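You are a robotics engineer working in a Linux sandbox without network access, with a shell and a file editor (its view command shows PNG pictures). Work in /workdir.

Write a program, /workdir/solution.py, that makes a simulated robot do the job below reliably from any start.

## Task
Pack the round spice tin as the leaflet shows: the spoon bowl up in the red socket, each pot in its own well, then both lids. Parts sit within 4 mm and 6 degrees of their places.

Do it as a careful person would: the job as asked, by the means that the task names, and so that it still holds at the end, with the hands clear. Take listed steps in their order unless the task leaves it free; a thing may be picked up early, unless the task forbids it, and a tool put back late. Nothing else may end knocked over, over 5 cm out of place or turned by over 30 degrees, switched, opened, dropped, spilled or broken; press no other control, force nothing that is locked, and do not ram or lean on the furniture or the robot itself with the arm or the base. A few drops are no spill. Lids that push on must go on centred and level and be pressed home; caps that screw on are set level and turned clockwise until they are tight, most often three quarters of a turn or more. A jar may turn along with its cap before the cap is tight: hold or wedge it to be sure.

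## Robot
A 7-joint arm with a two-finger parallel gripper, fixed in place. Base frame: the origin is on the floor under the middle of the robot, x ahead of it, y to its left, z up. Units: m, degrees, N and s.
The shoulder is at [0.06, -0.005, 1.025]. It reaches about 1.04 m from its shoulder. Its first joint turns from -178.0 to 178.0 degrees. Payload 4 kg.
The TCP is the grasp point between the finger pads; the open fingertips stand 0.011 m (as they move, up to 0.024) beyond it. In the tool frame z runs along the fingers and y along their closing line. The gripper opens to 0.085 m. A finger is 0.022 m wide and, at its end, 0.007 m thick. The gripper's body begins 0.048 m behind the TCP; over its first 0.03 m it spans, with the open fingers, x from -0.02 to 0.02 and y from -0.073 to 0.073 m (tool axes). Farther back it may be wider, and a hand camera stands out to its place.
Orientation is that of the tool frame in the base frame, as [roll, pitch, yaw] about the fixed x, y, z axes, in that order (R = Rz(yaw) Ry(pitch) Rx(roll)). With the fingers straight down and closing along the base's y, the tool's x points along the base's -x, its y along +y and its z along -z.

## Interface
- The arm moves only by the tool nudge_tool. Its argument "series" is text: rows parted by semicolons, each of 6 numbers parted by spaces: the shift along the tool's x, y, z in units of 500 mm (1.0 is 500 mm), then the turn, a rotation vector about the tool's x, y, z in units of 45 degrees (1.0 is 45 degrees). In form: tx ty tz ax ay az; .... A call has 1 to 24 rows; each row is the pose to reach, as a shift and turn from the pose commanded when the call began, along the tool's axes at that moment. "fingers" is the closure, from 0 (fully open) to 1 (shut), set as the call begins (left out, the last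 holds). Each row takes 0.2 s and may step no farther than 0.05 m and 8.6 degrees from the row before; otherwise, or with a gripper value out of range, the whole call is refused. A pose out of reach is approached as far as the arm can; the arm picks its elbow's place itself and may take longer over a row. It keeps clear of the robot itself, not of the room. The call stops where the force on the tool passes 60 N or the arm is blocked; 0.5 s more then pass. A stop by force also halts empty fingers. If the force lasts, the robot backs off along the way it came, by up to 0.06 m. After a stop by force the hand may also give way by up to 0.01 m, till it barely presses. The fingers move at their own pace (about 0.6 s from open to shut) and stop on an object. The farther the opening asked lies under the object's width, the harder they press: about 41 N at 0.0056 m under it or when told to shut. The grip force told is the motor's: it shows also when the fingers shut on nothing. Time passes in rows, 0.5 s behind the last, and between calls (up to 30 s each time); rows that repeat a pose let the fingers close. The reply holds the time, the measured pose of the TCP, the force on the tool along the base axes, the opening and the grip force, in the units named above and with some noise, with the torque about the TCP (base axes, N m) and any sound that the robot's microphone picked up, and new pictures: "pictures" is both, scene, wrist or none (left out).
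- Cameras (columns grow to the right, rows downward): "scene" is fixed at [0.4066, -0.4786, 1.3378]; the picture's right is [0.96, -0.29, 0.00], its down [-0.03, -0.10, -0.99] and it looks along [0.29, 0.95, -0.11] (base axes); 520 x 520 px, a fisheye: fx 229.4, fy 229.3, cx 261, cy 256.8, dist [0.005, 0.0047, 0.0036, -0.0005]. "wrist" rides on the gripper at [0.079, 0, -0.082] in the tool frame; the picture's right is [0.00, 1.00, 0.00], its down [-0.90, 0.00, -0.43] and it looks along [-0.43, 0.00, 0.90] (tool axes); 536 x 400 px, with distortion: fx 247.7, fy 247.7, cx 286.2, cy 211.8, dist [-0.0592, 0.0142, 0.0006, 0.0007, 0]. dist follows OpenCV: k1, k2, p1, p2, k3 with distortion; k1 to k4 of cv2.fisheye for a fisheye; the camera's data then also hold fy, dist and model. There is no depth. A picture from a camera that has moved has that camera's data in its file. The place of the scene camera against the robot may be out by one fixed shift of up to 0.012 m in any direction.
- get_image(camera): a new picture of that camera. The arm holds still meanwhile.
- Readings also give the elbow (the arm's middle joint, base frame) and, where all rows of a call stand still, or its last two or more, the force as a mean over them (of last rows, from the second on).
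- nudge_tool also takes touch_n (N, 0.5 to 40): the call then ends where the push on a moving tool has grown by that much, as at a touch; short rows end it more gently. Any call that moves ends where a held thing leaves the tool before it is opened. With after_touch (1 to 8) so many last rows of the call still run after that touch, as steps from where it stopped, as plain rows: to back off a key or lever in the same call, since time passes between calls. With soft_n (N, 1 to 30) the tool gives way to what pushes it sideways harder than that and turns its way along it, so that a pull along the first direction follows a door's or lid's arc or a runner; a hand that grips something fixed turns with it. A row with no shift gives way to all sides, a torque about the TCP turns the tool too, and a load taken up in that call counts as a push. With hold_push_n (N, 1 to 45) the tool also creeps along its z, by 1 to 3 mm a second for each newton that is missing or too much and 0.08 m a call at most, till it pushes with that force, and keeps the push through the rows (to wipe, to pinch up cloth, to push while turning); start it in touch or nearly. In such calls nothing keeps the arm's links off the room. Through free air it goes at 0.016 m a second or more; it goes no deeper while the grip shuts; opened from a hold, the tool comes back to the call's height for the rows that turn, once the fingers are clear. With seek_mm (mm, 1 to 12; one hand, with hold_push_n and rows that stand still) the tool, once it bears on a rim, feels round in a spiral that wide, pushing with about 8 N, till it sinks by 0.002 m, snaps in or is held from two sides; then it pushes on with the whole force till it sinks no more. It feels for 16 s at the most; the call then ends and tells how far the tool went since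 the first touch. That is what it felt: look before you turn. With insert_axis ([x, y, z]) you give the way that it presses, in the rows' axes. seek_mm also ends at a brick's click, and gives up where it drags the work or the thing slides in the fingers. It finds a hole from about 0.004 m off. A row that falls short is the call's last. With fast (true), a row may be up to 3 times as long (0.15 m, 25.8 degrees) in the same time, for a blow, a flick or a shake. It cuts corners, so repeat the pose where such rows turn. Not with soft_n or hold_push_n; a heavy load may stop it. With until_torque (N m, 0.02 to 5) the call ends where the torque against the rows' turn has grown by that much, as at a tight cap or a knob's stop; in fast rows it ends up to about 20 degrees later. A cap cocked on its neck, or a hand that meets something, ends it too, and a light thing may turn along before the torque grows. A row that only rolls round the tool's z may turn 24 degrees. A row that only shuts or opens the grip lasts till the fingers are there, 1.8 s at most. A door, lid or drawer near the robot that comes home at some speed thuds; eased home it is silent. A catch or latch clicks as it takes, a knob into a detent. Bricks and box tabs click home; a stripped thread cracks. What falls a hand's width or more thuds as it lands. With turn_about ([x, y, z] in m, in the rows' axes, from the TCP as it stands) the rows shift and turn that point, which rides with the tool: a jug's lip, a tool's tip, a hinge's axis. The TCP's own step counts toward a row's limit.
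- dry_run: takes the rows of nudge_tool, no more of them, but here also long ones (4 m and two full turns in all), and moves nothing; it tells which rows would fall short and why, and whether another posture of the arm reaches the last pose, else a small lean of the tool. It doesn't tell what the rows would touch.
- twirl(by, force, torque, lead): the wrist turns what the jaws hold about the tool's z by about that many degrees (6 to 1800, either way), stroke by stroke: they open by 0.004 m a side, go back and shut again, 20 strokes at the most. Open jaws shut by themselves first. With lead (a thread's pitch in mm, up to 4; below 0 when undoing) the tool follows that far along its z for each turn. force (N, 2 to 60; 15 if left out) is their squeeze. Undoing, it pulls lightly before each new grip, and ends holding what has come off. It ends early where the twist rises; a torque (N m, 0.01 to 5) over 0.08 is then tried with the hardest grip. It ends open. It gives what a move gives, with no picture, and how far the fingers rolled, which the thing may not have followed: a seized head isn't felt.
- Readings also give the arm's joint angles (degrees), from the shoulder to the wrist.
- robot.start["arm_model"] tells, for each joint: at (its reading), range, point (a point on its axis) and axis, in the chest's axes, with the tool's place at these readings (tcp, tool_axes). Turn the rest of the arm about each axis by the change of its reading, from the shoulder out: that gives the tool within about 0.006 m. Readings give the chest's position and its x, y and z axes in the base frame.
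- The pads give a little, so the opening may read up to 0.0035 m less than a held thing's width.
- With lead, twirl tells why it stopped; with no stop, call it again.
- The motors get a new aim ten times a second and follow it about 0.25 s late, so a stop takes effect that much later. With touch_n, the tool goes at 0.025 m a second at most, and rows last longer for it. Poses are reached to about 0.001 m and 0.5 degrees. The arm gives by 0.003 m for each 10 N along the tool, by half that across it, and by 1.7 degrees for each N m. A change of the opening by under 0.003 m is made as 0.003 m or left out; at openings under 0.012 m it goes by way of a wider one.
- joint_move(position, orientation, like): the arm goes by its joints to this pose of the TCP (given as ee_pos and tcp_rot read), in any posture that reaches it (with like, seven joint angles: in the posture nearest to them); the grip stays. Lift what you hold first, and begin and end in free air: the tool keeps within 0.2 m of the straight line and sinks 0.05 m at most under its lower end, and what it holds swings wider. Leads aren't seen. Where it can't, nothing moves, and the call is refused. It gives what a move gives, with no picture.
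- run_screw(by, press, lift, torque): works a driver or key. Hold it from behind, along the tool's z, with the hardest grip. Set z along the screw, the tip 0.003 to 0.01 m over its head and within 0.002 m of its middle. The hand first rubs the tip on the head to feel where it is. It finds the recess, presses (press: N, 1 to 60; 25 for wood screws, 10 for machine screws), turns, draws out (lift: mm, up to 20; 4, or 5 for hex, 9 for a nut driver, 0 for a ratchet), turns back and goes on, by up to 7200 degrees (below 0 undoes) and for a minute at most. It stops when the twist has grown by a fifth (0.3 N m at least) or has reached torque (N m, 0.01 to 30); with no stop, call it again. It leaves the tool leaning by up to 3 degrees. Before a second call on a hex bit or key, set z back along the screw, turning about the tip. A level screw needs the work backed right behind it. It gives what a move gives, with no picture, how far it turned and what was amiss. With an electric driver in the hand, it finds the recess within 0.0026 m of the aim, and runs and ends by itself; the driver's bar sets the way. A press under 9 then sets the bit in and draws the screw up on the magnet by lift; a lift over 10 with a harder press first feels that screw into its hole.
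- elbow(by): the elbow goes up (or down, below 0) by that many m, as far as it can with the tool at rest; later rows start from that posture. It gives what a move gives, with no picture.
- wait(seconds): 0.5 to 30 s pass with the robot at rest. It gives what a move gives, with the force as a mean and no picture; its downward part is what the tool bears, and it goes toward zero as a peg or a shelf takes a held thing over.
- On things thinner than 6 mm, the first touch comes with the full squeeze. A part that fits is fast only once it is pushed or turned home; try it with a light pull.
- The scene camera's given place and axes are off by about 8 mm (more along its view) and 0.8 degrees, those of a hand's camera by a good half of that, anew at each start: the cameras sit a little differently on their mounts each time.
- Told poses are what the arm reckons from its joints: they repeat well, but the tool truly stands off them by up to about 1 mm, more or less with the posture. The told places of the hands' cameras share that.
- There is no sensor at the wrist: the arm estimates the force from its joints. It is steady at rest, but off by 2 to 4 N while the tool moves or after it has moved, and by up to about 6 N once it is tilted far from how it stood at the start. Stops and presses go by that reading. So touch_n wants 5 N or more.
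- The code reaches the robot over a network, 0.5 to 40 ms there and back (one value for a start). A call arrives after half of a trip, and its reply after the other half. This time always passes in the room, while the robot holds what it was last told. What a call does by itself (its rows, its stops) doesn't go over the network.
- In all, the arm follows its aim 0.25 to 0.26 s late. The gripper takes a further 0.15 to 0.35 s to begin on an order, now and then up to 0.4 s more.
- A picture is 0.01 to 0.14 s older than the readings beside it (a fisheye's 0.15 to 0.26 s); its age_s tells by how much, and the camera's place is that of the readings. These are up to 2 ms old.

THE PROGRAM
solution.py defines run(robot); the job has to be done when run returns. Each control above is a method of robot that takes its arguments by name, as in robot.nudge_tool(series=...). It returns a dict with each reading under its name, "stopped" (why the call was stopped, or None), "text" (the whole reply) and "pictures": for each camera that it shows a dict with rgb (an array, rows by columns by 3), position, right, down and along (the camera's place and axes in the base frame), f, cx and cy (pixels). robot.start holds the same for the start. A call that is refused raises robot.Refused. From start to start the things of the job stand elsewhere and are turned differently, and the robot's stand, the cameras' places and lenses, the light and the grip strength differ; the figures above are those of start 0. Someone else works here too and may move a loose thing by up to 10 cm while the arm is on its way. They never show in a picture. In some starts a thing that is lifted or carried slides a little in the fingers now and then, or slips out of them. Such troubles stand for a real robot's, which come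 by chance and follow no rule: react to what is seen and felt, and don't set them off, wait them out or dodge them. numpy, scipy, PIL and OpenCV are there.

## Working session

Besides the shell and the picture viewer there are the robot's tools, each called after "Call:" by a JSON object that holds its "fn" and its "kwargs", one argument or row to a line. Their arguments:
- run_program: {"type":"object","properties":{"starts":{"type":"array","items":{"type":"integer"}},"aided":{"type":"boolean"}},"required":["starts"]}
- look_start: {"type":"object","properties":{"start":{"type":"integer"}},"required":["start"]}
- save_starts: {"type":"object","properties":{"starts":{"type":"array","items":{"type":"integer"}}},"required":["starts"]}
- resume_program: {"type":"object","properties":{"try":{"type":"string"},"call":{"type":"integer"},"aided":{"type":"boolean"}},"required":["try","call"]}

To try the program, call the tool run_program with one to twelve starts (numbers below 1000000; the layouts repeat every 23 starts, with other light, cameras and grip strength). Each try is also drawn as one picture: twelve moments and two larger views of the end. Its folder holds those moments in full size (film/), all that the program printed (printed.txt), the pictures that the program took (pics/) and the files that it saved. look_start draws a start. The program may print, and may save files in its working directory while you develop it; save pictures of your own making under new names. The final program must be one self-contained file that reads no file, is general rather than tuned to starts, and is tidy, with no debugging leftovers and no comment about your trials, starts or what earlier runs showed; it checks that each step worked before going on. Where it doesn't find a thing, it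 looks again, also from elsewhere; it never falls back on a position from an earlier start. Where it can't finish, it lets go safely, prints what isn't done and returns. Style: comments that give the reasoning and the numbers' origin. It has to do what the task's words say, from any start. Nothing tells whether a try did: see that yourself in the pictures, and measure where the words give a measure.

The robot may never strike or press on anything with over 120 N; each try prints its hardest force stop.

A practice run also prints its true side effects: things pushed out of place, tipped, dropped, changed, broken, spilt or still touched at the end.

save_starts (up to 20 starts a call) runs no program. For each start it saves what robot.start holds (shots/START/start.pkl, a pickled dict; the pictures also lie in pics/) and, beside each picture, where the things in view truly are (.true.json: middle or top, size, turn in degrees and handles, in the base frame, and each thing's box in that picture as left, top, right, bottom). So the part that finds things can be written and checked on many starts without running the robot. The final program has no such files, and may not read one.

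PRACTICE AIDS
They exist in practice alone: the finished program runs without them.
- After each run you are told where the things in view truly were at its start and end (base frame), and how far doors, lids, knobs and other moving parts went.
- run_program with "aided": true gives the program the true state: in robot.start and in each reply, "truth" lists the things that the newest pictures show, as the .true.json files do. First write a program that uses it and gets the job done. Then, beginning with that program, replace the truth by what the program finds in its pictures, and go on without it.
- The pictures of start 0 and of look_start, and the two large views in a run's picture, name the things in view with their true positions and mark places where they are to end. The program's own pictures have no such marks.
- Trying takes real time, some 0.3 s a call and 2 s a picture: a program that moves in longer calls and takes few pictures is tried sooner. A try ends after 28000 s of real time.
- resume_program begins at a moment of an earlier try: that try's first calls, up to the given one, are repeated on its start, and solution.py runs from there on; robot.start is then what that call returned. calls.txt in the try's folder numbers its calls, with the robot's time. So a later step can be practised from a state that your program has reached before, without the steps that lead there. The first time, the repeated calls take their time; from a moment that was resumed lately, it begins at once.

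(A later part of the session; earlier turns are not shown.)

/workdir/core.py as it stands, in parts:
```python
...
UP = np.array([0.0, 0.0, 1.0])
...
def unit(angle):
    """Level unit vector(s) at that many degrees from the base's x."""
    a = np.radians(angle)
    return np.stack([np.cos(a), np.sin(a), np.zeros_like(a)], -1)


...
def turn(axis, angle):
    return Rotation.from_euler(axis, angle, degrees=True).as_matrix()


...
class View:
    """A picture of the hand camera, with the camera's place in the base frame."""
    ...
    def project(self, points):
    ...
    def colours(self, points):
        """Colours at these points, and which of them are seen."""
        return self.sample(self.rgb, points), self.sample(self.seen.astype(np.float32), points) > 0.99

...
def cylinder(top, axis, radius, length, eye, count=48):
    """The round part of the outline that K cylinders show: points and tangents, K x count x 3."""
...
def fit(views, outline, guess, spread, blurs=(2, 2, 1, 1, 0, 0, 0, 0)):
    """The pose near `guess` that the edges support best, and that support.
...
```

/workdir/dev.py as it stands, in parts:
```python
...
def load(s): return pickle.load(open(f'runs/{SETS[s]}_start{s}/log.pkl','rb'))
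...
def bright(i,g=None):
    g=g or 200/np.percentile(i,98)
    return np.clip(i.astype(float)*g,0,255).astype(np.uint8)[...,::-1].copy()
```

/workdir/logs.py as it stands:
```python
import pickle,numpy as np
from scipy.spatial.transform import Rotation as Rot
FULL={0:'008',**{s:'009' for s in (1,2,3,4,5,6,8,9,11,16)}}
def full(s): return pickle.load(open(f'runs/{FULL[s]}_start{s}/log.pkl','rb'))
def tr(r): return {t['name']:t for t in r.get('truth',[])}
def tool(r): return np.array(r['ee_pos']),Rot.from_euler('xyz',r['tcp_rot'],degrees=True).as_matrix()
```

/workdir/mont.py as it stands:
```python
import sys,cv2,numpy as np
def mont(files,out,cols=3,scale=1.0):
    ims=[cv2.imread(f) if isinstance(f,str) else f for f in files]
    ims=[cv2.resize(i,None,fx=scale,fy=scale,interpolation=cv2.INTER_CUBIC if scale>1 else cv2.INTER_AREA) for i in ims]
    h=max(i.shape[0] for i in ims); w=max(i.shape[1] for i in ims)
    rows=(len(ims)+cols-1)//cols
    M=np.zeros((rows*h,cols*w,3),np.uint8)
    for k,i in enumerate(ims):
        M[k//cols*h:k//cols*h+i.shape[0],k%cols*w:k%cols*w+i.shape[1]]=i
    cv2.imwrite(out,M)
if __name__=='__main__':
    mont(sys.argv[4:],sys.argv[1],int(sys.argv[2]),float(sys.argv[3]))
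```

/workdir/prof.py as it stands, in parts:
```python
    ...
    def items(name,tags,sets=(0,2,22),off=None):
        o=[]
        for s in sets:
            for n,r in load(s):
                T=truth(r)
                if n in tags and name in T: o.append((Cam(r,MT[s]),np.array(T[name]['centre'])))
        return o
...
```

View /workdir/v/a.png

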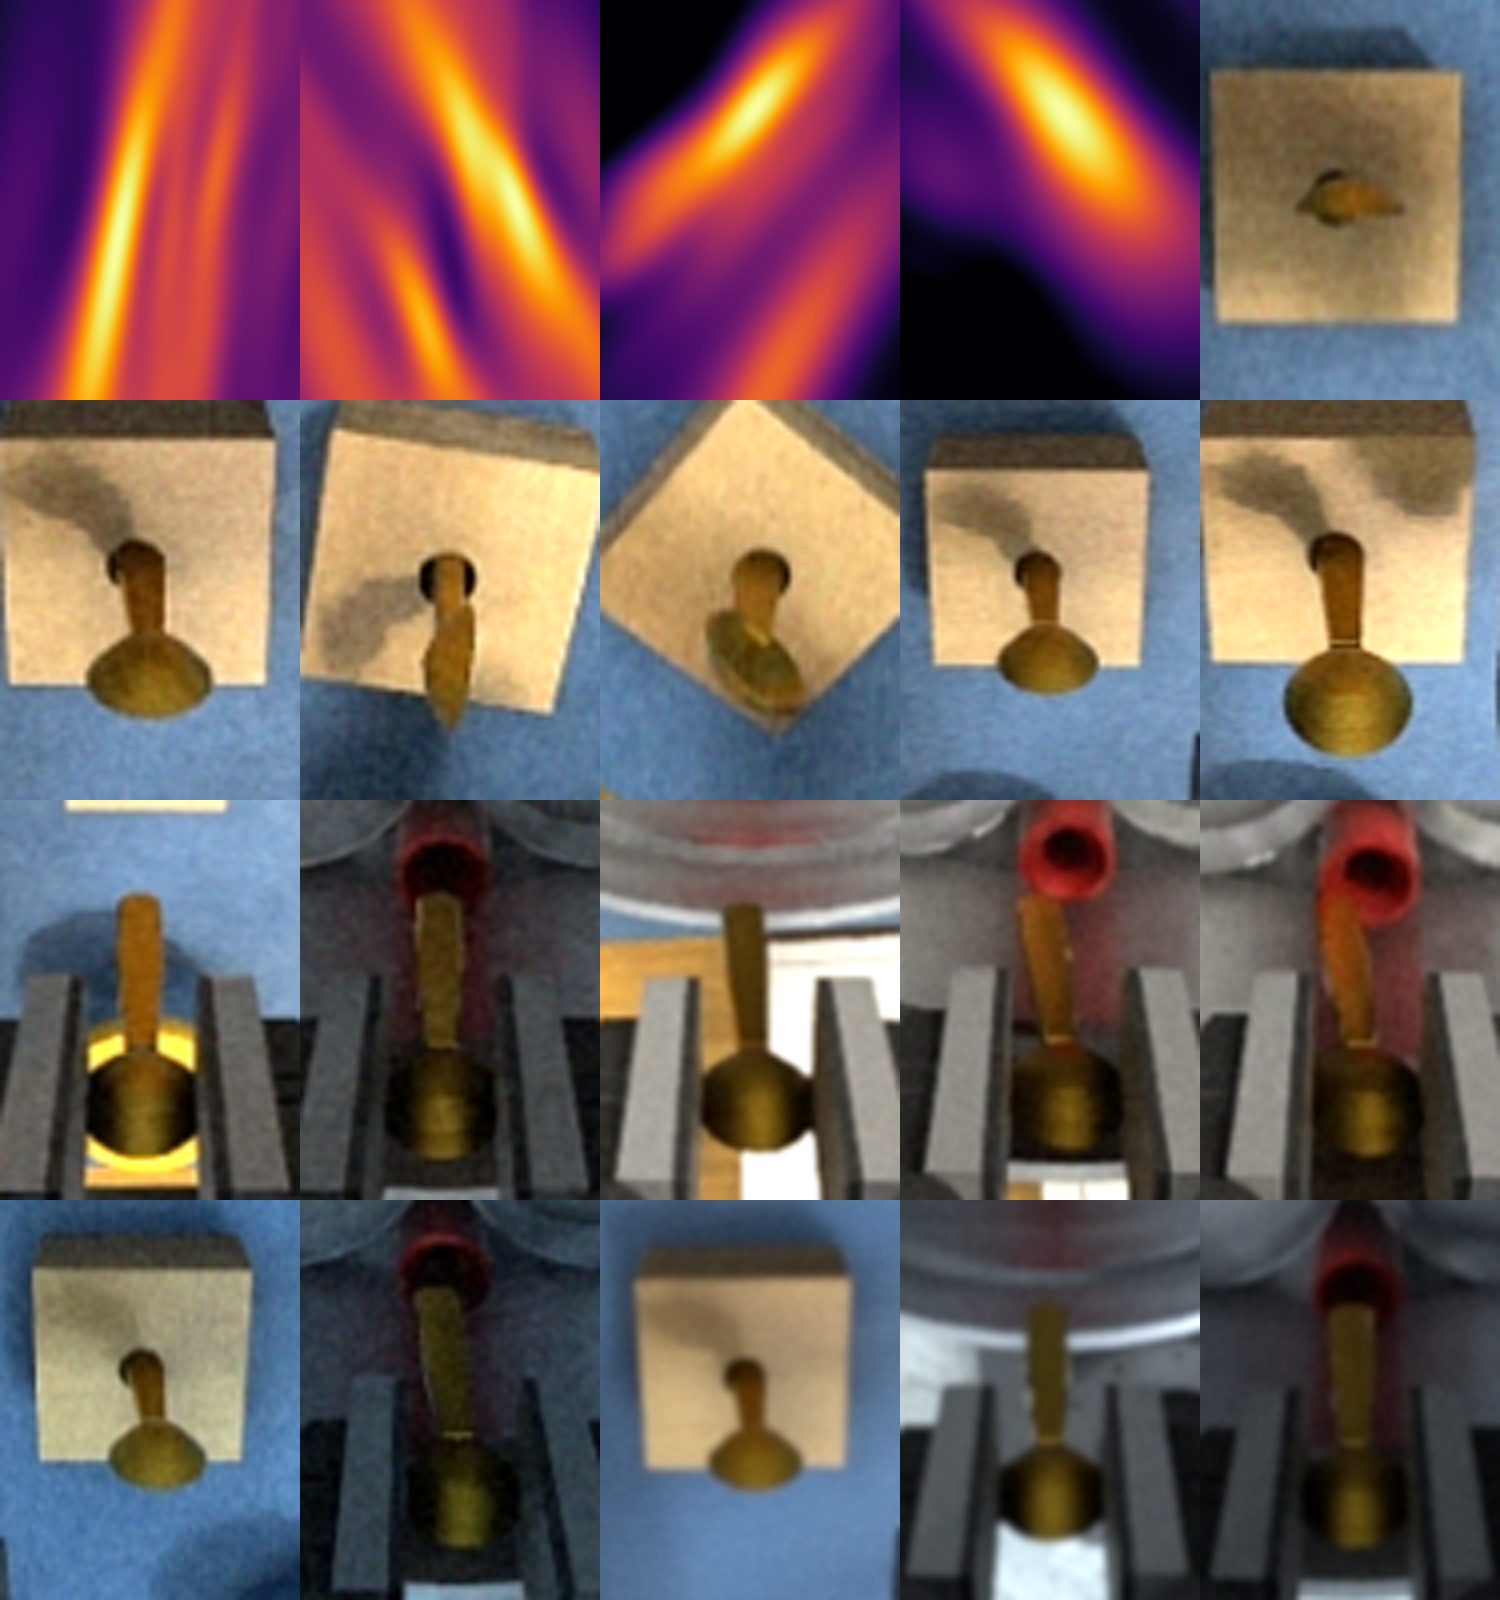

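```bash
cd /workdir; cat > col.py <<'E'
from logs import *
from core import *
M=pickle.load(open('m2.pkl','rb'))
COL='red yellow white brown green orange black'.split()
ann=(np.array([0.012,0.016,0.020])[:,None,None]*unit(np.arange(24)*15.))
def board_colour(v):
    c=v.rgb[v.seen].astype(float)+1
    blue=(c[:,2]>1.45*c[:,0])&(c[:,2]>1.1*c[:,1])&(c[:,2]>30)
    return np.median(c[blue],0),blue.mean()
for s in FULL:
    L=full(s); print('==',s)
    rows={c:[] for c in COL}; B=[]
    for n,r in L:
        if n not in('survey','tin') and not n.endswith('hover'): continue
        v=View(r,M[s][1]); b,fr=board_colour(v); B.append(b)
        for c in COL:
            t=tr(r).get(c+' spice pot')
            if not t or t['foot_top_z'][0]>0.791: continue
            rgb,ok=v.colours(np.r_[t['centre'][:2],t['foot_top_z'][0]+0.0383]+ann)
            if ok.mean()>0.8: rows[c].append(np.log(np.median(rgb[ok],0)+4)-np.log(b+4))
    B=np.array(B); print(' board',np.median(B,0),'G range',B[:,1].min(),B[:,1].max())
    out=''
    for c in COL:
        a=np.median(rows[c],0); out+=' %s %5.2f %5.2f %5.2f |'%(c[:3],a[0]-a[1],a[2]-a[1],a[1])
    print(out)
E
python col.py
```

```text
== 0
 board [40. 50. 61.] G range 33.0 58.0
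 red  0.96 -0.32 -0.12 | yel  0.52 -1.21  0.53 | whi  0.24 -0.25  0.82 | bro  0.52 -0.46 -0.20 | gre  0.00 -0.75  0.42 | ora  0.96 -0.78  0.12 | bla  0.27 -0.22 -0.32 |
== 1
 board [35. 54. 71.] G range 45.0 68.0
 red  0.99 -0.25 -0.20 | yel  0.52 -1.55  0.54 | whi  0.21 -0.21  0.81 | bro  0.46 -0.41 -0.14 | gre -0.02 -0.67  0.48 | ora  0.89 -0.85  0.14 | bla  0.23 -0.14 -0.51 |
== 2
 board [52. 67. 80.] G range 44.0 77.0
 red  1.06 -0.32 -0.22 | yel  0.54 -1.38  0.51 | whi  0.27 -0.25  0.83 | bro  0.53 -0.45 -0.13 | gre  0.00 -0.78  0.37 | ora  0.94 -0.87  0.14 | bla  0.27 -0.16 -0.42 |
== 3
 board [40. 53. 64.] G range 41.0 58.0
 red  1.04 -0.32 -0.21 | yel  0.54 -1.30  0.53 | whi  0.27 -0.24  0.81 | bro  0.52 -0.46 -0.15 | gre  0.03 -0.73  0.41 | ora  0.92 -0.96  0.16 | bla  0.28 -0.20 -0.40 |
== 4
 board [54. 74. 95.] G range 53.0 80.0
 red  1.04 -0.30 -0.17 | yel  0.50 -1.33  0.50 | whi  0.25 -0.24  0.77 | bro  0.50 -0.47 -0.19 | gre -0.04 -0.81  0.46 | ora  0.87 -0.86  0.14 | bla  0.25 -0.17 -0.43 |
== 5
 board [50. 63. 75.] G range 40.0 76.0
 red  1.01 -0.31 -0.17 | yel  0.51 -1.32  0.50 | whi  0.26 -0.25  0.77 | bro  0.53 -0.52 -0.16 | gre  0.01 -0.70  0.42 | ora  0.91 -0.84  0.17 | bla  0.26 -0.23 -0.34 |
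== 6
 board [50.  65.  85.5] G range 48.0 73.0
 red  0.99 -0.29 -0.11 | yel  0.53 -1.57  0.42 | whi  0.24 -0.23  0.77 | bro  0.50 -0.47 -0.20 | gre -0.04 -0.81  0.43 | ora  0.91 -0.86  0.09 | bla  0.24 -0.17 -0.46 |
== 8
 board [43. 58. 70.] G range 50.0 66.0
 red  0.96 -0.33 -0.21 | yel  0.50 -1.48  0.36 | whi  0.26 -0.26  0.77 | bro  0.56 -0.45 -0.29 | gre  0.04 -0.71  0.39 | ora  0.91 -0.90  0.06 | bla  0.23 -0.22 -0.35 |
== 9
 board [49. 65. 82.] G range 45.0 73.0
 red  0.97 -0.31 -0.25 | yel  0.51 -1.17  0.53 | whi  0.25 -0.23  0.75 | bro  0.55 -0.56 -0.28 | gre -0.00 -0.68  0.38 | ora  0.93 -0.96  0.04 | bla  0.28 -0.18 -0.75 |
== 11
 board [42.5 59.  76.5] G range 43.0 66.0
 red  1.03 -0.33 -0.26 | yel  0.55 -1.45  0.44 | whi  0.26 -0.24  0.79 | bro  0.50 -0.49 -0.19 | gre  0.01 -0.76  0.37 | ora  0.93 -0.93  0.10 | bla  0.27 -0.17 -0.52 |
== 16
 board [48.5 68.5 87. ] G range 50.0 76.0
 red  1.01 -0.30 -0.28 | yel  0.51 -1.76  0.37 | whi  0.27 -0.22  0.66 | bro  0.48 -0.53 -0.18 | gre  0.02 -0.70  0.36 | ora  0.93 -0.76  0.03 | bla  0.26 -0.14 -0.59 |
```

```bash
cd /workdir; cat > t2.py <<'E'
from logs import *
from core import *
import time
M=pickle.load(open('m2.pkl','rb'))
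POT=[(0.0251,0,0.0058,48),(0.0072,0.016,0.016,16)]
POTH=POT+[(0.0245,-0.0345,0,48)]
CLEAR=[(0.0922,0,0.002,64),(0.008,0.013,0,24)]
STEEL=[(0.097,0,0.002,64),(0.0875,0,0,32),(0.012,0.0235,0.019,24)]
RIM=[(0.0928,0,0,64),(0.096,0,0,64)]
def turned(rings):
    def f(q,eye):
        ax=UP
        if q.shape[1]==5: ax=np.c_[q[:,3:],np.ones(len(q))]; ax/=np.linalg.norm(ax,axis=1,keepdims=True)
        return [cylinder(q[:,:3]+h*ax,ax,r,l,eye,n) for r,h,l,n in rings]
    return f
rng=np.random.default_rng(1)
E={}
for s in FULL:
  for n,r in full(s):
    T=tr(r); ph=n.split()[-1]; name=n[:-len(ph)-1]
    if ph not in('hover','over','near','up'): continue
    v=View(r,M[s][1])
    if ph in('over','near') and not name.startswith('steel'):
        t=T['round spice tin']; c=np.r_[t['centre'][:2],0.789+0.0857]
        q,sc=fit([v],turned(RIM),c+rng.normal(0,0.001,3),[0.002,0.002,0.002]); E.setdefault('rim '+ph+(' clear' if name.startswith('clear') else ''),[]).append(np.r_[(q-c)*1000,sc])
    if name not in T or r['finger_gap']<0.005: continue
    t=T[name]; kind=name.split()[-1] if 'pot' in name else name[:5]
    sh,h={'pot':(POT,0.0383),'clear':(CLEAR,0.002),'steel':(STEEL,0.0105)}[kind]
    if t['tilt']>1: continue
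    c=np.r_[t['centre'][:2],t['foot_top_z'][0]+h]
    H=turn('z',np.degrees(np.arctan2(v.tool[0,1],-v.tool[1,1])))
    if ph=='hover':
        q,sc=fit([v],turned(sh),c+rng.normal(0,0.001,3),[0.002,0.002,0.004]); E.setdefault(kind+' hover',[]).append(np.r_[H.T@(q-c)*1000,sc])
    else:
        q,sc=fit([v],turned(POTH if kind=='pot' else sh),np.r_[c+rng.normal(0,0.001,3),0,0],[0.002,0.002,0.002,0.03,0.03],(2,2,1,1,1,0,0,0,0,0)); E.setdefault(kind+' '+ph,[]).append(np.r_[H.T@(q[:3]-c)*1000,np.degrees(H.T@np.r_[q[3:],0])[:2],sc])
np.set_printoptions(precision=2,suppress=True,linewidth=200)
for k,e in E.items():
    e=np.array(e); print(k,len(e),'med',np.median(e,0),'sd',e.std(0),'max',abs(e).max(0)[:-1],'minsc',e[:,-1].min().round(2))
E
time python t2.py
```

```text
rim over 176 med [-0.23  0.34 -0.42  0.69] sd [0.52 0.41 0.85 0.06] max [1.52 1.69 2.79] minsc 0.54
rim near 88 med [-0.14  0.22 -0.37  0.78] sd [0.48 0.37 0.8  0.06] max [1.46 1.26 2.48] minsc 0.61
pot hover 79 med [-0.3   0.37 -3.09  0.66] sd [0.9  0.49 1.47 0.06] max [2.7  1.61 6.93] minsc 0.51
pot up 73 med [ 0.1   0.14 -1.53 -0.45 -0.08  0.47] sd [0.75 0.51 1.34 0.59 0.7  0.06] max [2.56 1.49 6.53 2.05 2.23] minsc 0.34
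pot over 146 med [ 0.05  0.12 -1.35 -0.33 -0.14  0.45] sd [0.78 0.52 1.36 0.84 0.85 0.05] max [3.35 1.68 6.17 5.52 3.71] minsc 0.31
pot near 73 med [-1.51  0.01 -1.49 -0.23 -0.53  0.2 ] sd [3.47 0.8  2.8  2.83 2.56 0.09] max [19.    2.94  8.86  8.94  8.85] minsc 0.14
clear hover 11 med [-0.13  0.49 -0.77  0.87] sd [0.68 0.41 0.77 0.04] max [1.76 1.48 2.45] minsc 0.75
clear up 10 med [-0.54  0.33 -0.14 -0.23  0.08  0.57] sd [0.84 0.78 0.82 0.51 0.44 0.04] max [1.64 1.84 2.18 1.06 1.17] minsc 0.5
rim over clear 22 med [-0.1   0.25 -0.43  0.73] sd [0.6  0.45 0.76 0.04] max [1.21 1.33 2.23] minsc 0.67
clear over 20 med [-0.44  0.34  0.12  0.25 -0.03  0.65] sd [0.74 0.57 0.87 0.37 0.47 0.03] max [1.43 1.49 1.56 0.79 1.03] minsc 0.59
rim near clear 11 med [-0.2   0.24 -0.38  0.72] sd [0.59 0.42 0.79 0.05] max [1.57 1.38 1.98] minsc 0.67
clear near 10 med [ 2.88  0.97 -3.18  0.82  0.12  0.68] sd [1.16 0.63 1.62 1.25 1.09 0.04] max [3.69 2.38 5.39 2.62 3.17] minsc 0.61
steel hover 11 med [-0.13  0.04 -0.16  0.83] sd [0.64 0.45 0.72 0.03] max [1.4  1.3  1.83] minsc 0.76
steel up 11 med [-0.04 -0.01 -0.25  0.26 -0.11  0.75] sd [0.58 0.61 0.67 0.12 0.12 0.03] max [1.16 1.48 1.32 0.47 0.29] minsc 0.73
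steel over 22 med [ 0.06  0.03  0.18  0.06 -0.13  0.78] sd [0.75 0.5  0.87 0.2  0.2  0.03] max [1.44 1.44 1.94 0.39 0.47] minsc 0.74
steel near 11 med [ 0.24  0.34  0.09  0.1  -0.15  0.79] sd [0.73 0.51 1.03 0.18 0.18 0.03] max [1.59 1.54 2.13 0.33 0.34] minsc 0.74
real	0m32.397s
user	0m31.562s
sys	0m1.024s
```

```bash
cd /workdir; df -h /workdir | tail -1; grep -h -A7 "steel tin lid down" runs/009_start{1,3,9}/full.txt | cut -c1-170 | grep -v over; cat > t3.py <<'E'
from logs import *
from core import *
from dev import bright,mont
M=pickle.load(open('m2.pkl','rb'))
def spoon(q,eye,held=True,D=None):
    D=D or dict(w=0.008,h=0.011,hx=0.0015,w0=0.0022,w1=0.0033,L=0.047)
    F=Rotation.from_euler('xyz',q[:,3:6]).as_matrix(); o=q[:,None,:3]
    c,s=unit(np.arange(-60,241,12.5)).T[:2]
    P=[np.c_[0*c,D['w']*c,D['h']*s]]; T=[np.c_[0*c,-D['w']*s,D['h']*c]]
    look=F[0].T@(eye-q[0,:3]); n=np.cross(UP,look); n/=np.linalg.norm(n)
    t=np.linspace(0,1,14); z=-0.013-t*((D['L']-0.015) if held else 0.012)
    hw=np.hypot(np.interp(-z,[0.012,D['L']],[D['w0'],D['w1']])*n[1],0.0017*n[0])
    for sg in (1,-1):
        P.append(np.c_[np.full_like(z,D['hx']),0*z,z]+sg*hw[:,None]*n); T.append(np.tile(UP,(len(z),1)))
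    if held:
        k=np.linspace(-0.002,0.002,10); e=np.cross(n,UP)
        P.append(np.array([D['hx'],0,-D['L']])+0.0012*e+k[:,None]*n); T.append(np.tile(n,(10,1)))
    P=np.concatenate(P); T=np.concatenate(T)
    return [(o+P@F.transpose(0,2,1),T@F.transpose(0,2,1))]
def draw(v,P,c,half=50):
    u=v.project(np.array(c)); im=cv2.getRectSubPix(bright(v.rgb,2.0),(2*half*3//4,2*half),tuple(map(float,u)))
    k=320/(2*half); im=cv2.resize(im,(240,320),interpolation=cv2.INTER_CUBIC)
    for p in v.project(P): cv2.circle(im,tuple(np.round((p-u)*k+[119.5,159.5]).astype(int)),1,(0,255,0),-1)
    return im
if __name__=='__main__':
  ims=[]; np.set_printoptions(precision=1,suppress=True,linewidth=200)
  for s in FULL:
    L=full(s); V=[View(r,M[s][1]) for n,r in L if n=='spoon']; t=tr(dict(L)['spoon'])['brass spice spoon']
    c=np.r_[t['centre'][:2],0.840]
    q,sc=fit(V,lambda q,e:spoon(np.c_[q[:,:2],np.full(len(q),0.840),0*q[:,:2],q[:,2]],e,False),np.r_[c[:2],0],[0.002,0.002,0.15])
    line='%d rest %s %.1f %.2f'%(s,(q[:2]-c[:2])*1000,np.degrees(q[2]),sc)
    q6=np.r_[q[:2],0.84,0,0,q[2]]
    if s in (1,4,8,11,2,9,3): ims.append(draw(V[1],spoon(q6[None],V[1].eye,False)[0][0][0],c-UP*0.015))
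    D=dict(L); p0,R0=tool(D['spoon shut']); off=R0.T@(q6[:3]-p0); off[1]=0
    for n in ('spoon up','spoon over','spoon near'):
        v=View(D[n],M[s][1]); az=np.arctan2(v.tool[0,1],-v.tool[1,1]); o=v.tcp+v.tool@off
        def mk(q): return np.c_[o+q[:,:1]*v.tool[:,1]+q[:,1:2]*UP,q[:,2:4],np.full(len(q),az)]
        q,sc=fit([v],lambda q,e:spoon(mk(q),e),np.zeros(4),[0.001,0.002,0.07,0.07],(2,1,1,1,0,0,0,0))
        t=tr(D[n])['brass spice spoon']; Q=mk(q[None])[0]; F=Rotation.from_euler('xyz',Q[3:]).as_matrix(); mid=Q[:3]+F@[0.0015,0,-0.018]
        line+=' | %s %s t%d e%s %.2f'%(q[:2]*1000,np.degrees(q[2:]),t['tilt'],v.tool.T@(mid-t['centre'])*1000,sc)
        if s in (1,4,8,11,2,9,3): ims.append(draw(v,spoon(Q[None],v.eye)[0][0][0],t['centre']))
    print(line)
  mont(ims,'v/a.png',8,0.85)
E
python t3.py
```

```text
/dev/vda        252G  2.9G   79G   4% /
steel tin lid down lean 0 [0.6666, -0.3211, 0.8299] gap 0.0461 0.1 F [-0.9, 0.0, 0.1]  [([0.668, -0.321, 0.807], 74.0, 0, [0.789, 0.825])]
  shut [0.6666, -0.3209, 0.8305] gap 0.0235 36.5 F [-0.6, 0.2, 0.1]  [([0.667, -0.322, 0.807], 75.0, 0, [0.789, 0.825])]
  up [0.6662, -0.3204, 0.9452] gap 0.0235 36.7 F [-1.1, -0.6, -3.0]  [([0.667, -0.321, 0.922], 75.0, 0, [0.904, 0.94])]
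  near [0.6236, 0.0782, 0.9369] gap 0.0235 37.3 F [-0.5, -0.5, -2.7]  [([0.625, 0.078, 0.913], 110.0, 0, [0.894, 0.932])]
  in [0.6236, 0.0783, 0.9115] gap 0.0235 36.4 F [-1.5, -1.1, -0.2]  [([0.625, 0.078, 0.888], 110.0, 2, [0.866, 0.909])]
  press [0.6236, 0.0783, 0.9115] gap 0.0235 36.4 F [-2.2, -1.5, 4.6]  [([0.625, 0.078, 0.888], 110.0, 2, [0.866, 0.909])]
--
steel tin lid down lean 0 [0.6033, -0.2057, 0.8306] gap 0.0461 0.0 F [0.9, -2.7, -0.8]  [([0.603, -0.206, 0.807], 106.0, 0, [0.789, 0.825])]
  shut [0.6035, -0.2057, 0.8309] gap 0.0237 33.0 F [1.3, -3.8, -0.9]  [([0.603, -0.206, 0.807], 106.0, 0, [0.789, 0.825])]
  up [0.6032, -0.2067, 0.9462] gap 0.0237 32.5 F [-0.2, -0.9, -2.0]  [([0.603, -0.206, 0.922], 106.0, 0, [0.904, 0.94])]
  near [0.5732, 0.1751, 0.9374] gap 0.0237 32.4 F [0.1, -1.1, -1.0]  [([0.573, 0.174, 0.913], 145.0, 0, [0.895, 0.932])]
  in [0.5737, 0.1749, 0.9096] gap 0.0237 33.1 F [-0.4, 0.1, -2.3]  [([0.573, 0.175, 0.886], 145.0, 0, [0.867, 0.904])]
  press [0.5737, 0.175, 0.9096] gap 0.0237 32.9 F [-2.1, -0.7, 4.7]  [([0.573, 0.175, 0.886], 145.0, 0, [0.867, 0.904])]
--
steel tin lid down lean 0 [0.551, -0.2185, 0.8302] gap 0.0456 0.0 F [-0.5, -0.6, 1.3]  [([0.552, -0.219, 0.807], -92.0, 0, [0.789, 0.825])]
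  shut [0.5511, -0.2185, 0.8304] gap 0.0239 42.6 F [-0.8, -0.3, 2.5]  [([0.552, -0.219, 0.807], -92.0, 0, [0.789, 0.825])]
  up [0.5514, -0.2188, 0.945] gap 0.0239 42.6 F [-0.7, 0.5, -0.7]  [([0.552, -0.22, 0.922], -92.0, 0, [0.904, 0.94])]
  near [0.568, 0.174, 0.9371] gap 0.0239 42.8 F [-0.1, 0.4, -0.1]  [([0.569, 0.174, 0.914], -49.0, 0, [0.895, 0.932])]
  in [0.5677, 0.1747, 0.9087] gap 0.0239 43.1 F [-0.1, 1.0, -0.2]  [([0.569, 0.175, 0.885], -49.0, 0, [0.867, 0.904])]
  press [0.5678, 0.1747, 0.9087] gap 0.0239 43.1 F [-1.4, 0.1, 6.3]  [([0.569, 0.175, 0.885], -49.0, 0, [0.867, 0.904])]
0 rest [-2.3 -0.1] 0.6 0.66 | [-0.1 -0.5] [0.3 0. ] t0 e[-1.  -0.2  0.7] 0.70 | [-0.   0.4] [-0.1  5.5] t0 e[-3.2  0.2  0.5] 0.54 | [ 0.1 -0.3] [ 1.1 -0.3] t0 e[-1.6 -0.3  0.9] 0.45
1 rest [-1.2 -0.5] 2.0 0.69 | [-0.6 -1.2] [ 2.3 -0.2] t3 e[-0.7 -0.7  1.2] 0.67 | [ 1.  -0.1] [ 4.4 -1.4] t3 e[0.5 0.6 0.3] 0.45 | [-0.9 -0.9] [ 2.2 -0.7] t3 e[-0.1 -0.7  1.5] 0.40
2 rest [-1.6 -0.3] 2.2 0.65 | [ 0.3 -0.1] [1.7 0.2] t2 e[ 0.1 -0.3  0.3] 0.69 | [ 0.4 -0. ] [1.9 0.7] t2 e[-1.1  0.1  0.2] 0.67 | [-0.   2.6] [ 4.  -0.6] t5 e[ 0.1  0.6 -1.9] 0.39
3 rest [-0.7 -0.7] 2.3 0.67 | [ 0.3 -0.9] [2.4 0.1] t2 e[-0.1 -0.3  0.5] 0.69 | [0.4 0.4] [ 3.  -0.2] t3 e[ 0.1  1.3 -0.3] 0.69 | [0.5 3.9] [ 3.3 -3. ] t3 e[ 1.9  0.8 -4. ] 0.54
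4 rest [-1.3 -0.4] 2.2 0.62 | [-0.2 -1.3] [1.4 0.5] t1 e[-0.2  0.2  1.1] 0.70 | [-0.4 -1.8] [0.8 0.3] t1 e[-0.5 -0.4  2.1] 0.39 | [0.4 3.3] [ 4.5 -3.3] t4 e[ 0.4  0.7 -2.7] 0.49
5 rest [-2.1 -0.4] 2.5 0.67 | [-0.  -1.1] [ 1.3 -0. ] t1 e[-1.   0.1  1.3] 0.72 | [ 0.2 -0.9] [1.5 0.1] t2 e[-1.1  0.1  1.3] 0.57 | [ 0.6 -0.9] [ 1.2 -0.4] t2 e[-0.8  0.5  1.1] 0.48
6 rest [-1.9 -0.9] 2.5 0.69 | [ 0.4 -0.4] [-0.6 -0.6] t1 e[-0.9  0.8  0.1] 0.76 | [ 0.7 -0.1] [ 0.3 -0.7] t1 e[-0.8  0.4 -0.4] 0.44 | [ 0.9 -0.1] [-0.7 -0.8] t1 e[-0.4  0.9 -0.4] 0.53
8 rest [-1.6 -0. ] 0.9 0.69 | [-0.5 -0.5] [ 3.3 -0.3] t4 e[-0.3 -1.1  0.7] 0.71 | [0.  0.2] [3.  5.6] t4 e[-2.1 -0.4 -0.4] 0.61 | [-0.  -0.3] [ 3.4 -0.4] t4 e[-0.6  0.1  0.2] 0.42
9 rest [-1.7  0.8] 1.0 0.69 | [-0.6 -0.1] [ 1.6 -0.5] t1 e[-0.1 -1.1 -0.2] 0.63 | [-0.4  2.6] [ 1.2 11.4] t1 e[-4.2 -1.  -3. ] 0.55 | [-0.8  4.2] [-0.3 -4. ] t1 e[ 0.5 -1.2 -4.2] 0.48
11 rest [-2.6 -0.4] 2.9 0.65 | [-0.2 -0.7] [1.1 0.3] t1 e[-1.1 -0.2  1.1] 0.72 | [-0.1 -1.6] [1.2 0.4] t1 e[-1.4 -0.2  1.6] 0.53 | [-0.1 -0.8] [ 0.2 -0.5] t1 e[-1.4  0.6  0.5] 0.46
16 rest [-1.6 -0.1] 2.4 0.69 | [ 0.1 -0.1] [ 1.4 -0.1] t1 e[-0.7  0.3  0.4] 0.73 | [-0.   1.2] [1.5 5.1] t1 e[-1.7  0.3 -0.8] 0.62 | [ 0.  -0.1] [ 1.6 -1. ] t1 e[-0.  -0.7  0.1] 0.57
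```

View /workdir/v/a.png

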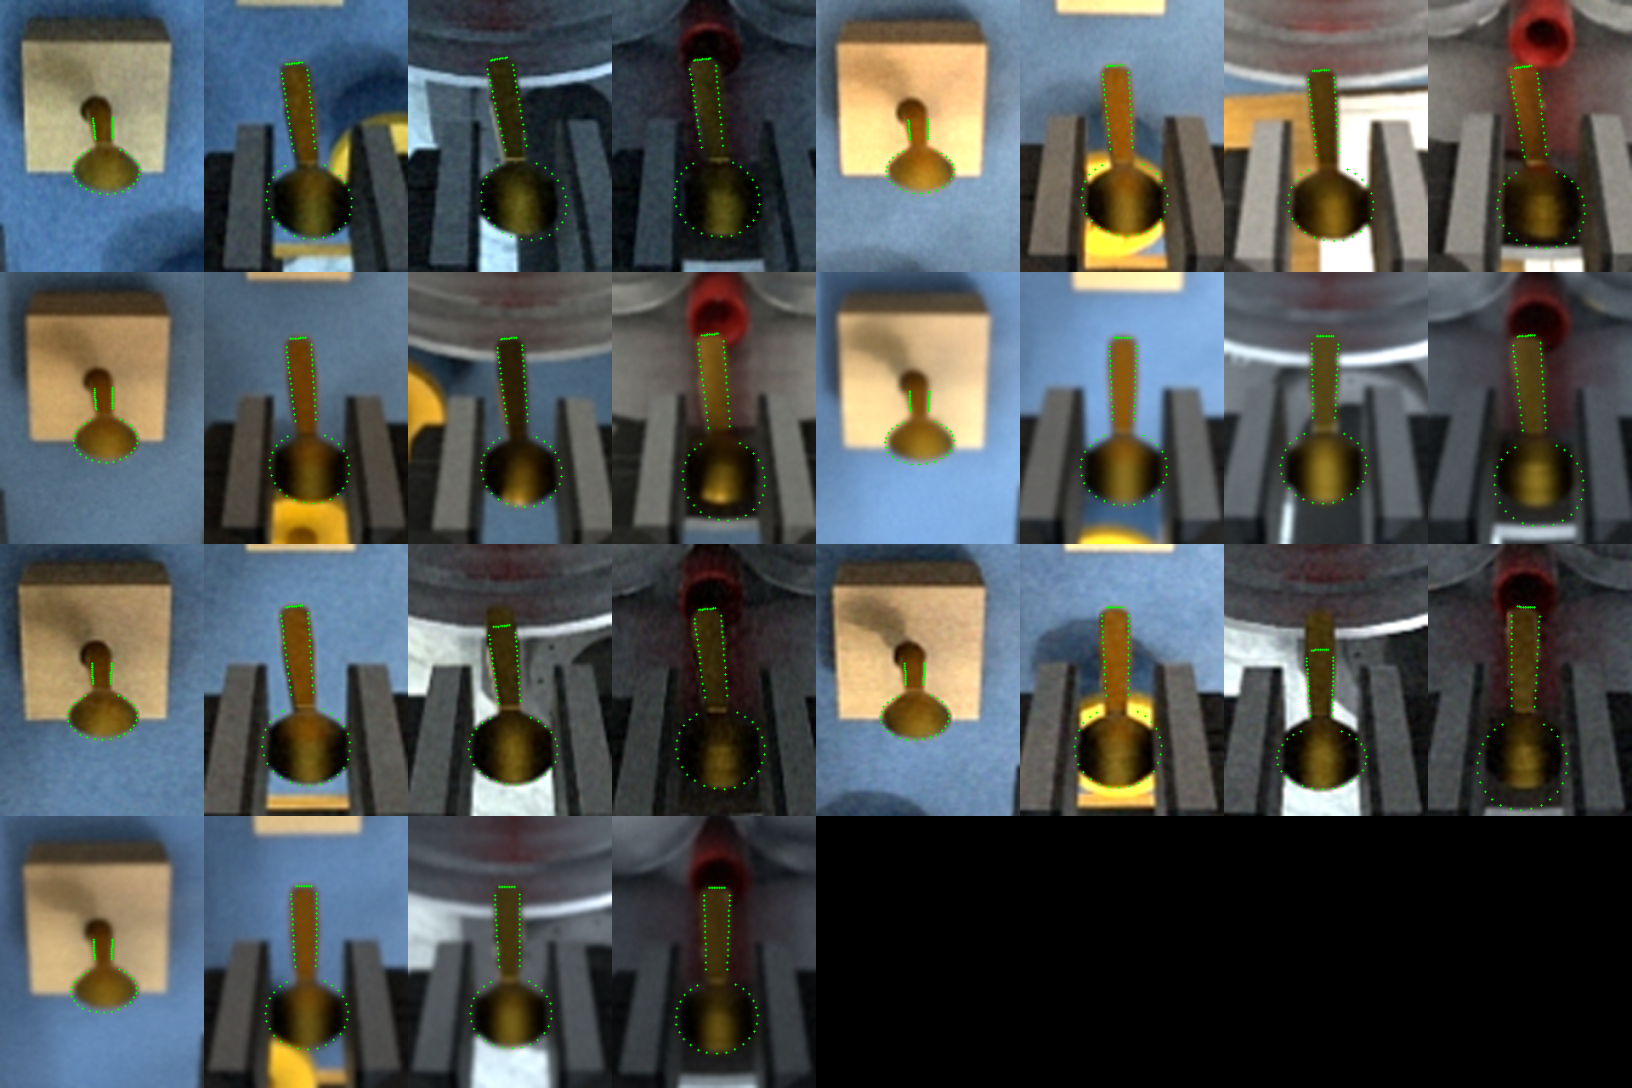

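```bash
cd /workdir; cat > t4.py <<'E'
from t3 import *
import copy
def brass(v):
    w=copy.copy(v); c=cv2.GaussianBlur(v.rgb.astype(np.float32),(0,0),0.6)
    y=np.log((c[...,1]+8)/(c[...,2]+8))
    w.rgb=np.dstack([np.clip(y,-0.1,0.6)*100]*3); w.fields={}
    return w
ims=[]; np.set_printoptions(precision=1,suppress=True,linewidth=200)
for s in FULL:
    L=full(s); V=[View(r,M[s][1]) for n,r in L if n=='spoon']; t=tr(dict(L)['spoon'])['brass spice spoon']
    c=np.r_[t['centre'][:2],0.840]
    q,sc=fit(V,lambda q,e:spoon(np.c_[q[:,:2],np.full(len(q),0.840),0*q[:,:2],q[:,2]],e,False),np.r_[c[:2],0],[0.002,0.002,0.15])
    line='%d'%s
    q6=np.r_[q[:2],0.84,0,0,q[2]]
    D=dict(L); p0,R0=tool(D['spoon shut']); off=R0.T@(q6[:3]-p0); off[1]=0
    for n in ('spoon up','spoon over','spoon near'):
        v=View(D[n],M[s][1]); az=np.arctan2(v.tool[0,1],-v.tool[1,1]); o=v.tcp+v.tool@off
        def mk(q): return np.c_[o+q[:,:1]*v.tool[:,1]+q[:,1:2]*UP,q[:,2:4],np.full(len(q),az)]
        w=brass(v)
        q,sc=fit([w],lambda q,e:spoon(mk(q),e),np.zeros(4),[0.001,0.002,0.07,0.07],(2,1,1,1,0,0,0,0))
        t=tr(D[n])['brass spice spoon']; Q=mk(q[None])[0]; F=Rotation.from_euler('xyz',Q[3:]).as_matrix(); mid=Q[:3]+F@[0.0015,0,-0.018]
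        line+=' | %s %s t%d e%s %.2f'%(q[:2]*1000,np.degrees(q[2:]),t['tilt'],v.tool.T@(mid-t['centre'])*1000,sc)
        if s in (1,4,8,11,2,9,3,0) and n!='spoon up':
            w.rgb=np.clip(w.rgb*1.6+16,0,255).astype(np.uint8); ims.append(draw(w,spoon(Q[None],v.eye)[0][0][0],t['centre']))
    print(line)
mont(ims,'v/a.png',8,0.85)
E
python t4.py
```

```text
0 | [-0.1  0.7] [0.4 0.2] t0 e[-1.1 -0.2 -0.5] 0.70 | [ 0.  -1.3] [0.6 0.3] t0 e[-1.6  0.   2.1] 0.75 | [-0.   0.1] [ 0.6 -1.6] t0 e[-1.2 -0.2  0.4] 0.64
1 | [-0.1 -0.6] [ 2.5 -0.1] t3 e[-0.7 -0.3  0.5] 0.66 | [ 0.4 -1.3] [ 3.  -0.2] t3 e[0.1 0.4 1.6] 0.73 | [ 0.3 -0.4] [ 2.7 -1.7] t3 e[0.2 0.3 1. ] 0.70
2 | [ 0.2 -1.4] [1.7 1.1] t2 e[-0.3 -0.4  1.6] 0.62 | [-0.1 -0.6] [1.2 1. ] t2 e[-1.2 -0.1  0.7] 0.58 | [-0.  1.] [ 4.6 -0.8] t5 e[ 0.2  0.5 -0.4] 0.60
3 | [0.7 2.7] [ 2.9 -2.4] t2 e[ 0.7 -0.1 -3.2] 0.73 | [-0.4 -0.1] [1.9 0.9] t3 e[-0.3  0.9  0.3] 0.74 | [-0.2  1.1] [ 2.1 -3.1] t3 e[ 1.9  0.5 -1.2] 0.66
4 | [-0.3 -2.5] [1.  1.3] t1 e[-0.5  0.2  2.3] 0.71 | [-0.  -1.8] [1.6 0.2] t1 e[-0.5 -0.3  2.1] 0.72 | [-0.4 -0.8] [ 3.3 -2.4] t4 e[0.1 0.3 1.5] 0.67
5 | [0.  2.7] [ 1.  -1.8] t1 e[-0.5  0.3 -2.6] 0.81 | [ 0.  -1.6] [1.2 0.6] t2 e[-1.2 -0.   2. ] 0.77 | [ 0.4 -0.3] [ 1.3 -1.9] t2 e[-0.4  0.2  0.4] 0.62
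6 | [ 0.4 -1.4] [-0.7  1.1] t1 e[-1.4  0.8  1.2] 0.80 | [ 0.4 -0.1] [-0.5 -0.7] t1 e[-0.8  0.4 -0.4] 0.80 | [ 0.4 -0.1] [-1.2 -1.8] t1 e[-0.1  0.5 -0.4] 0.70
8 | [-0.3  2.4] [ 3.2 -1.8] t4 e[ 0.2 -0.9 -2.2] 0.79 | [-0.2 -1.3] [ 3.5 -0. ] t4 e[-0.4 -0.8  1.1] 0.75 | [-0.2  0.2] [ 3.6 -1.4] t4 e[-0.3 -0.1 -0.4] 0.60
9 | [-0.5  4.7] [ 1.8 -3. ] t1 e[ 0.7 -1.1 -5.1] 0.59 | [-0.7 -0.2] [ 0.9 -0.2] t1 e[-0.6 -1.2 -0.1] 0.74 | [-0.7  0.5] [ 0.5 -1.4] t1 e[-0.3 -1.4 -0.4] 0.62
11 | [-0.1 -2.1] [1.2 2.2] t1 e[-1.7 -0.1  2.6] 0.71 | [-0.1 -2.5] [1.3 1. ] t1 e[-1.6 -0.2  2.5] 0.74 | [ 0.3 -0.6] [ 1.9 -2. ] t1 e[-0.9  0.5  0.2] 0.64
16 | [0.1 2.9] [ 1.5 -2. ] t1 e[-0.1  0.3 -2.7] 0.84 | [-0.  -0.4] [ 1.6 -0.3] t1 e[0.  0.3 0.7] 0.76 | [-0.2  0.1] [ 1.2 -2.1] t1 e[ 0.3 -0.8 -0.2] 0.64
```

View /workdir/v/a.png

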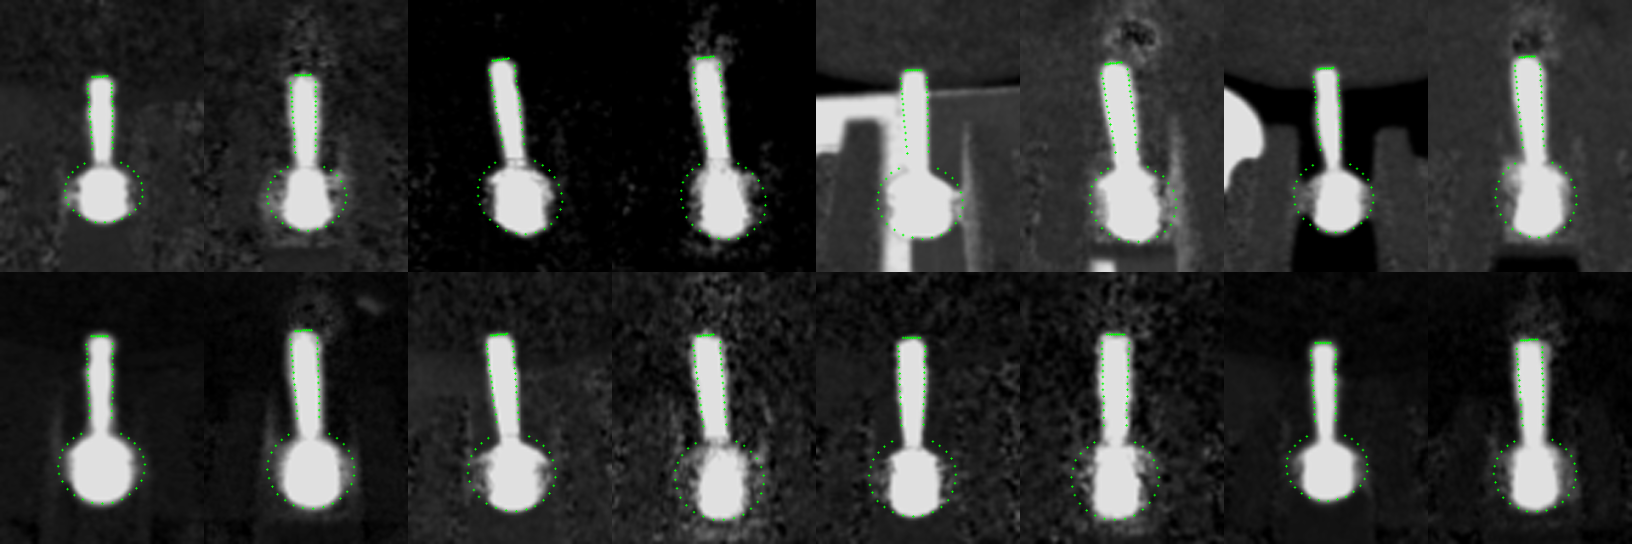

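```bash
cd /workdir; python - <<'E'
import json,glob,pickle
import numpy as np
from logs import *
from core import *
lay={}
for s in range(23):
    T={}
    for f in glob.glob(f'shots/{s}/pics/*.true.json'):
        for t in json.load(open(f))['things']: T[t['name']]=t
    lay[s]=T
    g=lambda n:(T[n]['centre'][:2] if n in T else None)
    t=T['round spice tin']; print(s,'tin',t['centre'][:2],t['yaw'],'rest',g('spoon rest'),'leaf',g('spice leaflet'),T.get('spice leaflet',{}).get('yaw'),'board',g('long blue board'),len([n for n in T if 'spice pot' in n]))
pickle.dump(lay,open('lay.pkl','wb'))
M=pickle.load(open('m2.pkl','rb'))
def leaf(q,eye):
    a=unit(q[:,2]*100+90); b=unit(q[:,2]*100)*np.sin(q[:,3:4])+UP*np.cos(q[:,3:4]); o=np.c_[q[:,:2],np.full(len(q),0.781)]
    t=np.linspace(-0.2,0.2,24)[:,None]; h=np.linspace(0.01,0.2,16)[:,None]
    P=[o[:,None]+t*a[:,None]]+[o[:,None]+sg*q[:,4:5,None]*a[:,None]+h*b[:,None] for sg in (1,-1)]
    return [(P[0],np.broadcast_to(a[:,None],P[0].shape))]+[(p,np.broadcast_to(b[:,None],p.shape)) for p in P[1:]]
for s in (0,2,3,5,9,16):
    L=full(s); V=[View(r,M[s][1]) for n,r in L[:8]]; t=tr(L[1][1])['spice leaflet']
    q,sc=fit(V,leaf,[t['centre'][0]-0.0965,t['centre'][1],0,0.47,0.21],[0.004,0.003,0.005,0.05,0.003],(3,3,2,2,1,1,1,0,0,0))
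    print(s,t['centre'],q.round(4),np.degrees(q[3]).round(1),round(sc,2))
E
```

```text
0 tin [0.568, 0.124] -90.0 rest [0.618, -0.028] leaf [0.78, 0.34] -90.0 board [0.568, 0.144] 7
1 tin [0.624, 0.078] -94.0 rest None leaf None None board None 7
2 tin [0.53, 0.195] 86.0 rest None leaf None None board [0.568, 0.194] 7
3 tin [0.573, 0.175] 3.0 rest [0.668, 0.022] leaf None None board None 7
4 tin [0.668, 0.024] -90.0 rest [0.718, -0.128] leaf None None board [0.668, 0.044] 7
5 tin [0.618, 0.124] -90.0 rest None leaf None None board None 7
6 tin [0.668, 0.024] -90.0 rest None leaf None None board [0.668, 0.044] 7
7 tin [0.668, 0.124] -90.0 rest None leaf None None board None 7
8 tin [0.618, 0.174] -90.0 rest None leaf None None board None 7
9 tin [0.568, 0.174] -90.0 rest [0.618, 0.022] leaf None None board [0.568, 0.194] 7
10 tin [0.568, 0.024] -90.0 rest [0.618, -0.128] leaf [0.78, 0.24] -90.0 board [0.568, 0.044] 7
11 tin [0.668, 0.124] -90.0 rest [0.718, -0.028] leaf None None board [0.668, 0.144] 7
12 tin [0.668, 0.074] -90.0 rest None leaf None None board None 7
13 tin [0.568, 0.224] -90.0 rest None leaf None None board None 7
14 tin [0.618, 0.124] -90.0 rest None leaf None None board [0.618, 0.144] 7
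15 tin [0.618, 0.074] -90.0 rest [0.668, -0.078] leaf None None board [0.618, 0.094] 7
16 tin [0.568, 0.224] -90.0 rest None leaf None None board None 7
17 tin [0.618, 0.024] -90.0 rest [0.668, -0.128] leaf None None board [0.618, 0.044] 7
18 tin [0.618, 0.024] -90.0 rest [0.668, -0.128] leaf None None board [0.618, 0.044] 7
19 tin [0.618, 0.224] -90.0 rest [0.668, 0.072] leaf None None board [0.618, 0.244] 7
20 tin [0.618, 0.024] -90.0 rest [0.668, -0.128] leaf None None board [0.618, 0.044] 7
21 tin [0.668, 0.124] -90.0 rest None leaf None None board None 7
22 tin [0.644, 0.189] 1.0 rest [0.718, 0.022] leaf None None board [0.668, 0.194] 7Traceback (most recent call last):
  File "<stdin>", line 21, in <module>
KeyError: 'spice leaflet'
```

```bash
cd /workdir; python - <<'E'
from logs import *
from core import *
M=pickle.load(open('m2.pkl','rb'))
def leaf(q,eye):
    a=unit(q[:,2]*100+90); b=unit(q[:,2]*100)*np.sin(q[:,3:4])+UP*np.cos(q[:,3:4]); o=np.c_[q[:,:2],np.full(len(q),0.781)]
    t=np.linspace(-0.2,0.2,24)[:,None]; h=np.linspace(0.01,0.2,16)[:,None]
    P=[o[:,None]+t*a[:,None]]+[o[:,None]+sg*q[:,4:5,None]*a[:,None]+h*b[:,None] for sg in (1,-1)]
    return [(P[0],np.broadcast_to(a[:,None],P[0].shape))]+[(p,np.broadcast_to(b[:,None],p.shape)) for p in P[1:]]
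ann=(np.array([0.012,0.016])[:,None,None]*unit(np.arange(24)*15.))
for s in (0,1,2,3,4,5,9,16):
    L=full(s); V=[View(r,M[s][1]) for n,r in L[:8]]; T={}
    for n,r in L[:8]: T.update(tr(r))
    b=np.array(T['long blue board']['centre'])
    q,sc=fit(V,leaf,[b[0]+0.1155,b[1]+0.196,0,0.47,0.21],[0.004,0.003,0.005,0.05,0.003],(3,3,2,2,1,1,1,0,0,0))
    c=V[1].rgb[V[1].seen].astype(float); bl=np.log((c[:,2]+4)/(c[:,0]+4))
    sm=cv2.blur(V[1].rgb,(5,5)).astype(float)[V[1].seen]; bl=np.log((sm[:,2]+4)/(sm[:,0]+4)); m=bl>np.percentile(bl,94)-0.12; B=np.median(sm[m],0)
    rgb,ok=V[1].colours(np.r_[T['spoon rest']['centre'][:2],0.811]+ann); a=np.log(np.median(rgb[ok],0)+4)-np.log(B+4)
    print(s,b,(q-[b[0],b[1],0,0,0]).round(4),np.degrees(q[3]).round(1),round(sc,2),B,m.mean().round(2),'rest',np.round([a[0]-a[1],a[2]-a[1],a[1]],2))
E
```

```text
0 [0.568 0.144 0.784] [ 0.1158  0.1968 -0.0012  0.5116  0.2108] 29.3 0.66 [41. 51. 63.] 0.1 rest [ 0.44 -0.62  0.2 ]
1 [0.668 0.094 0.784] [ 1.176e-01  1.967e-01 -4.000e-04  4.981e-01  2.105e-01] 28.5 0.76 [34. 56. 79.] 0.11 rest [ 0.5  -0.63  0.22]
2 [0.568 0.194 0.784] [1.173e-01 1.968e-01 3.000e-04 5.018e-01 2.107e-01] 28.8 0.72 [54. 68. 81.] 0.1 rest [ 0.45 -0.61  0.33]
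3 [0.618 0.194 0.784] [ 0.1182  0.1967 -0.0006  0.5076  0.211 ] 29.1 0.79 [37. 49. 59.] 0.1 rest [ 0.48 -0.64  0.23]
4 [0.668 0.044 0.784] [ 0.1163  0.1968 -0.0017  0.5082  0.2108] 29.1 0.57 [ 56.  78. 100.] 0.1 rest [ 0.49 -0.6   0.15]
5 [0.618 0.144 0.784] [ 1.152e-01  1.959e-01 -4.000e-04  5.148e-01  2.105e-01] 29.5 0.67 [60. 73. 85.] 0.1 rest [ 0.42 -0.59  0.16]
9 [0.568 0.194 0.784] [ 0.117   0.1986 -0.0012  0.5069  0.2112] 29.0 0.61 [55. 72. 90.] 0.11 rest [ 0.43 -0.58  0.26]
16 [0.568 0.244 0.784] [ 0.1179  0.198  -0.0015  0.5009  0.2112] 28.7 0.68 [48. 69. 90.] 0.11 rest [ 0.45 -0.6   0.25]
```

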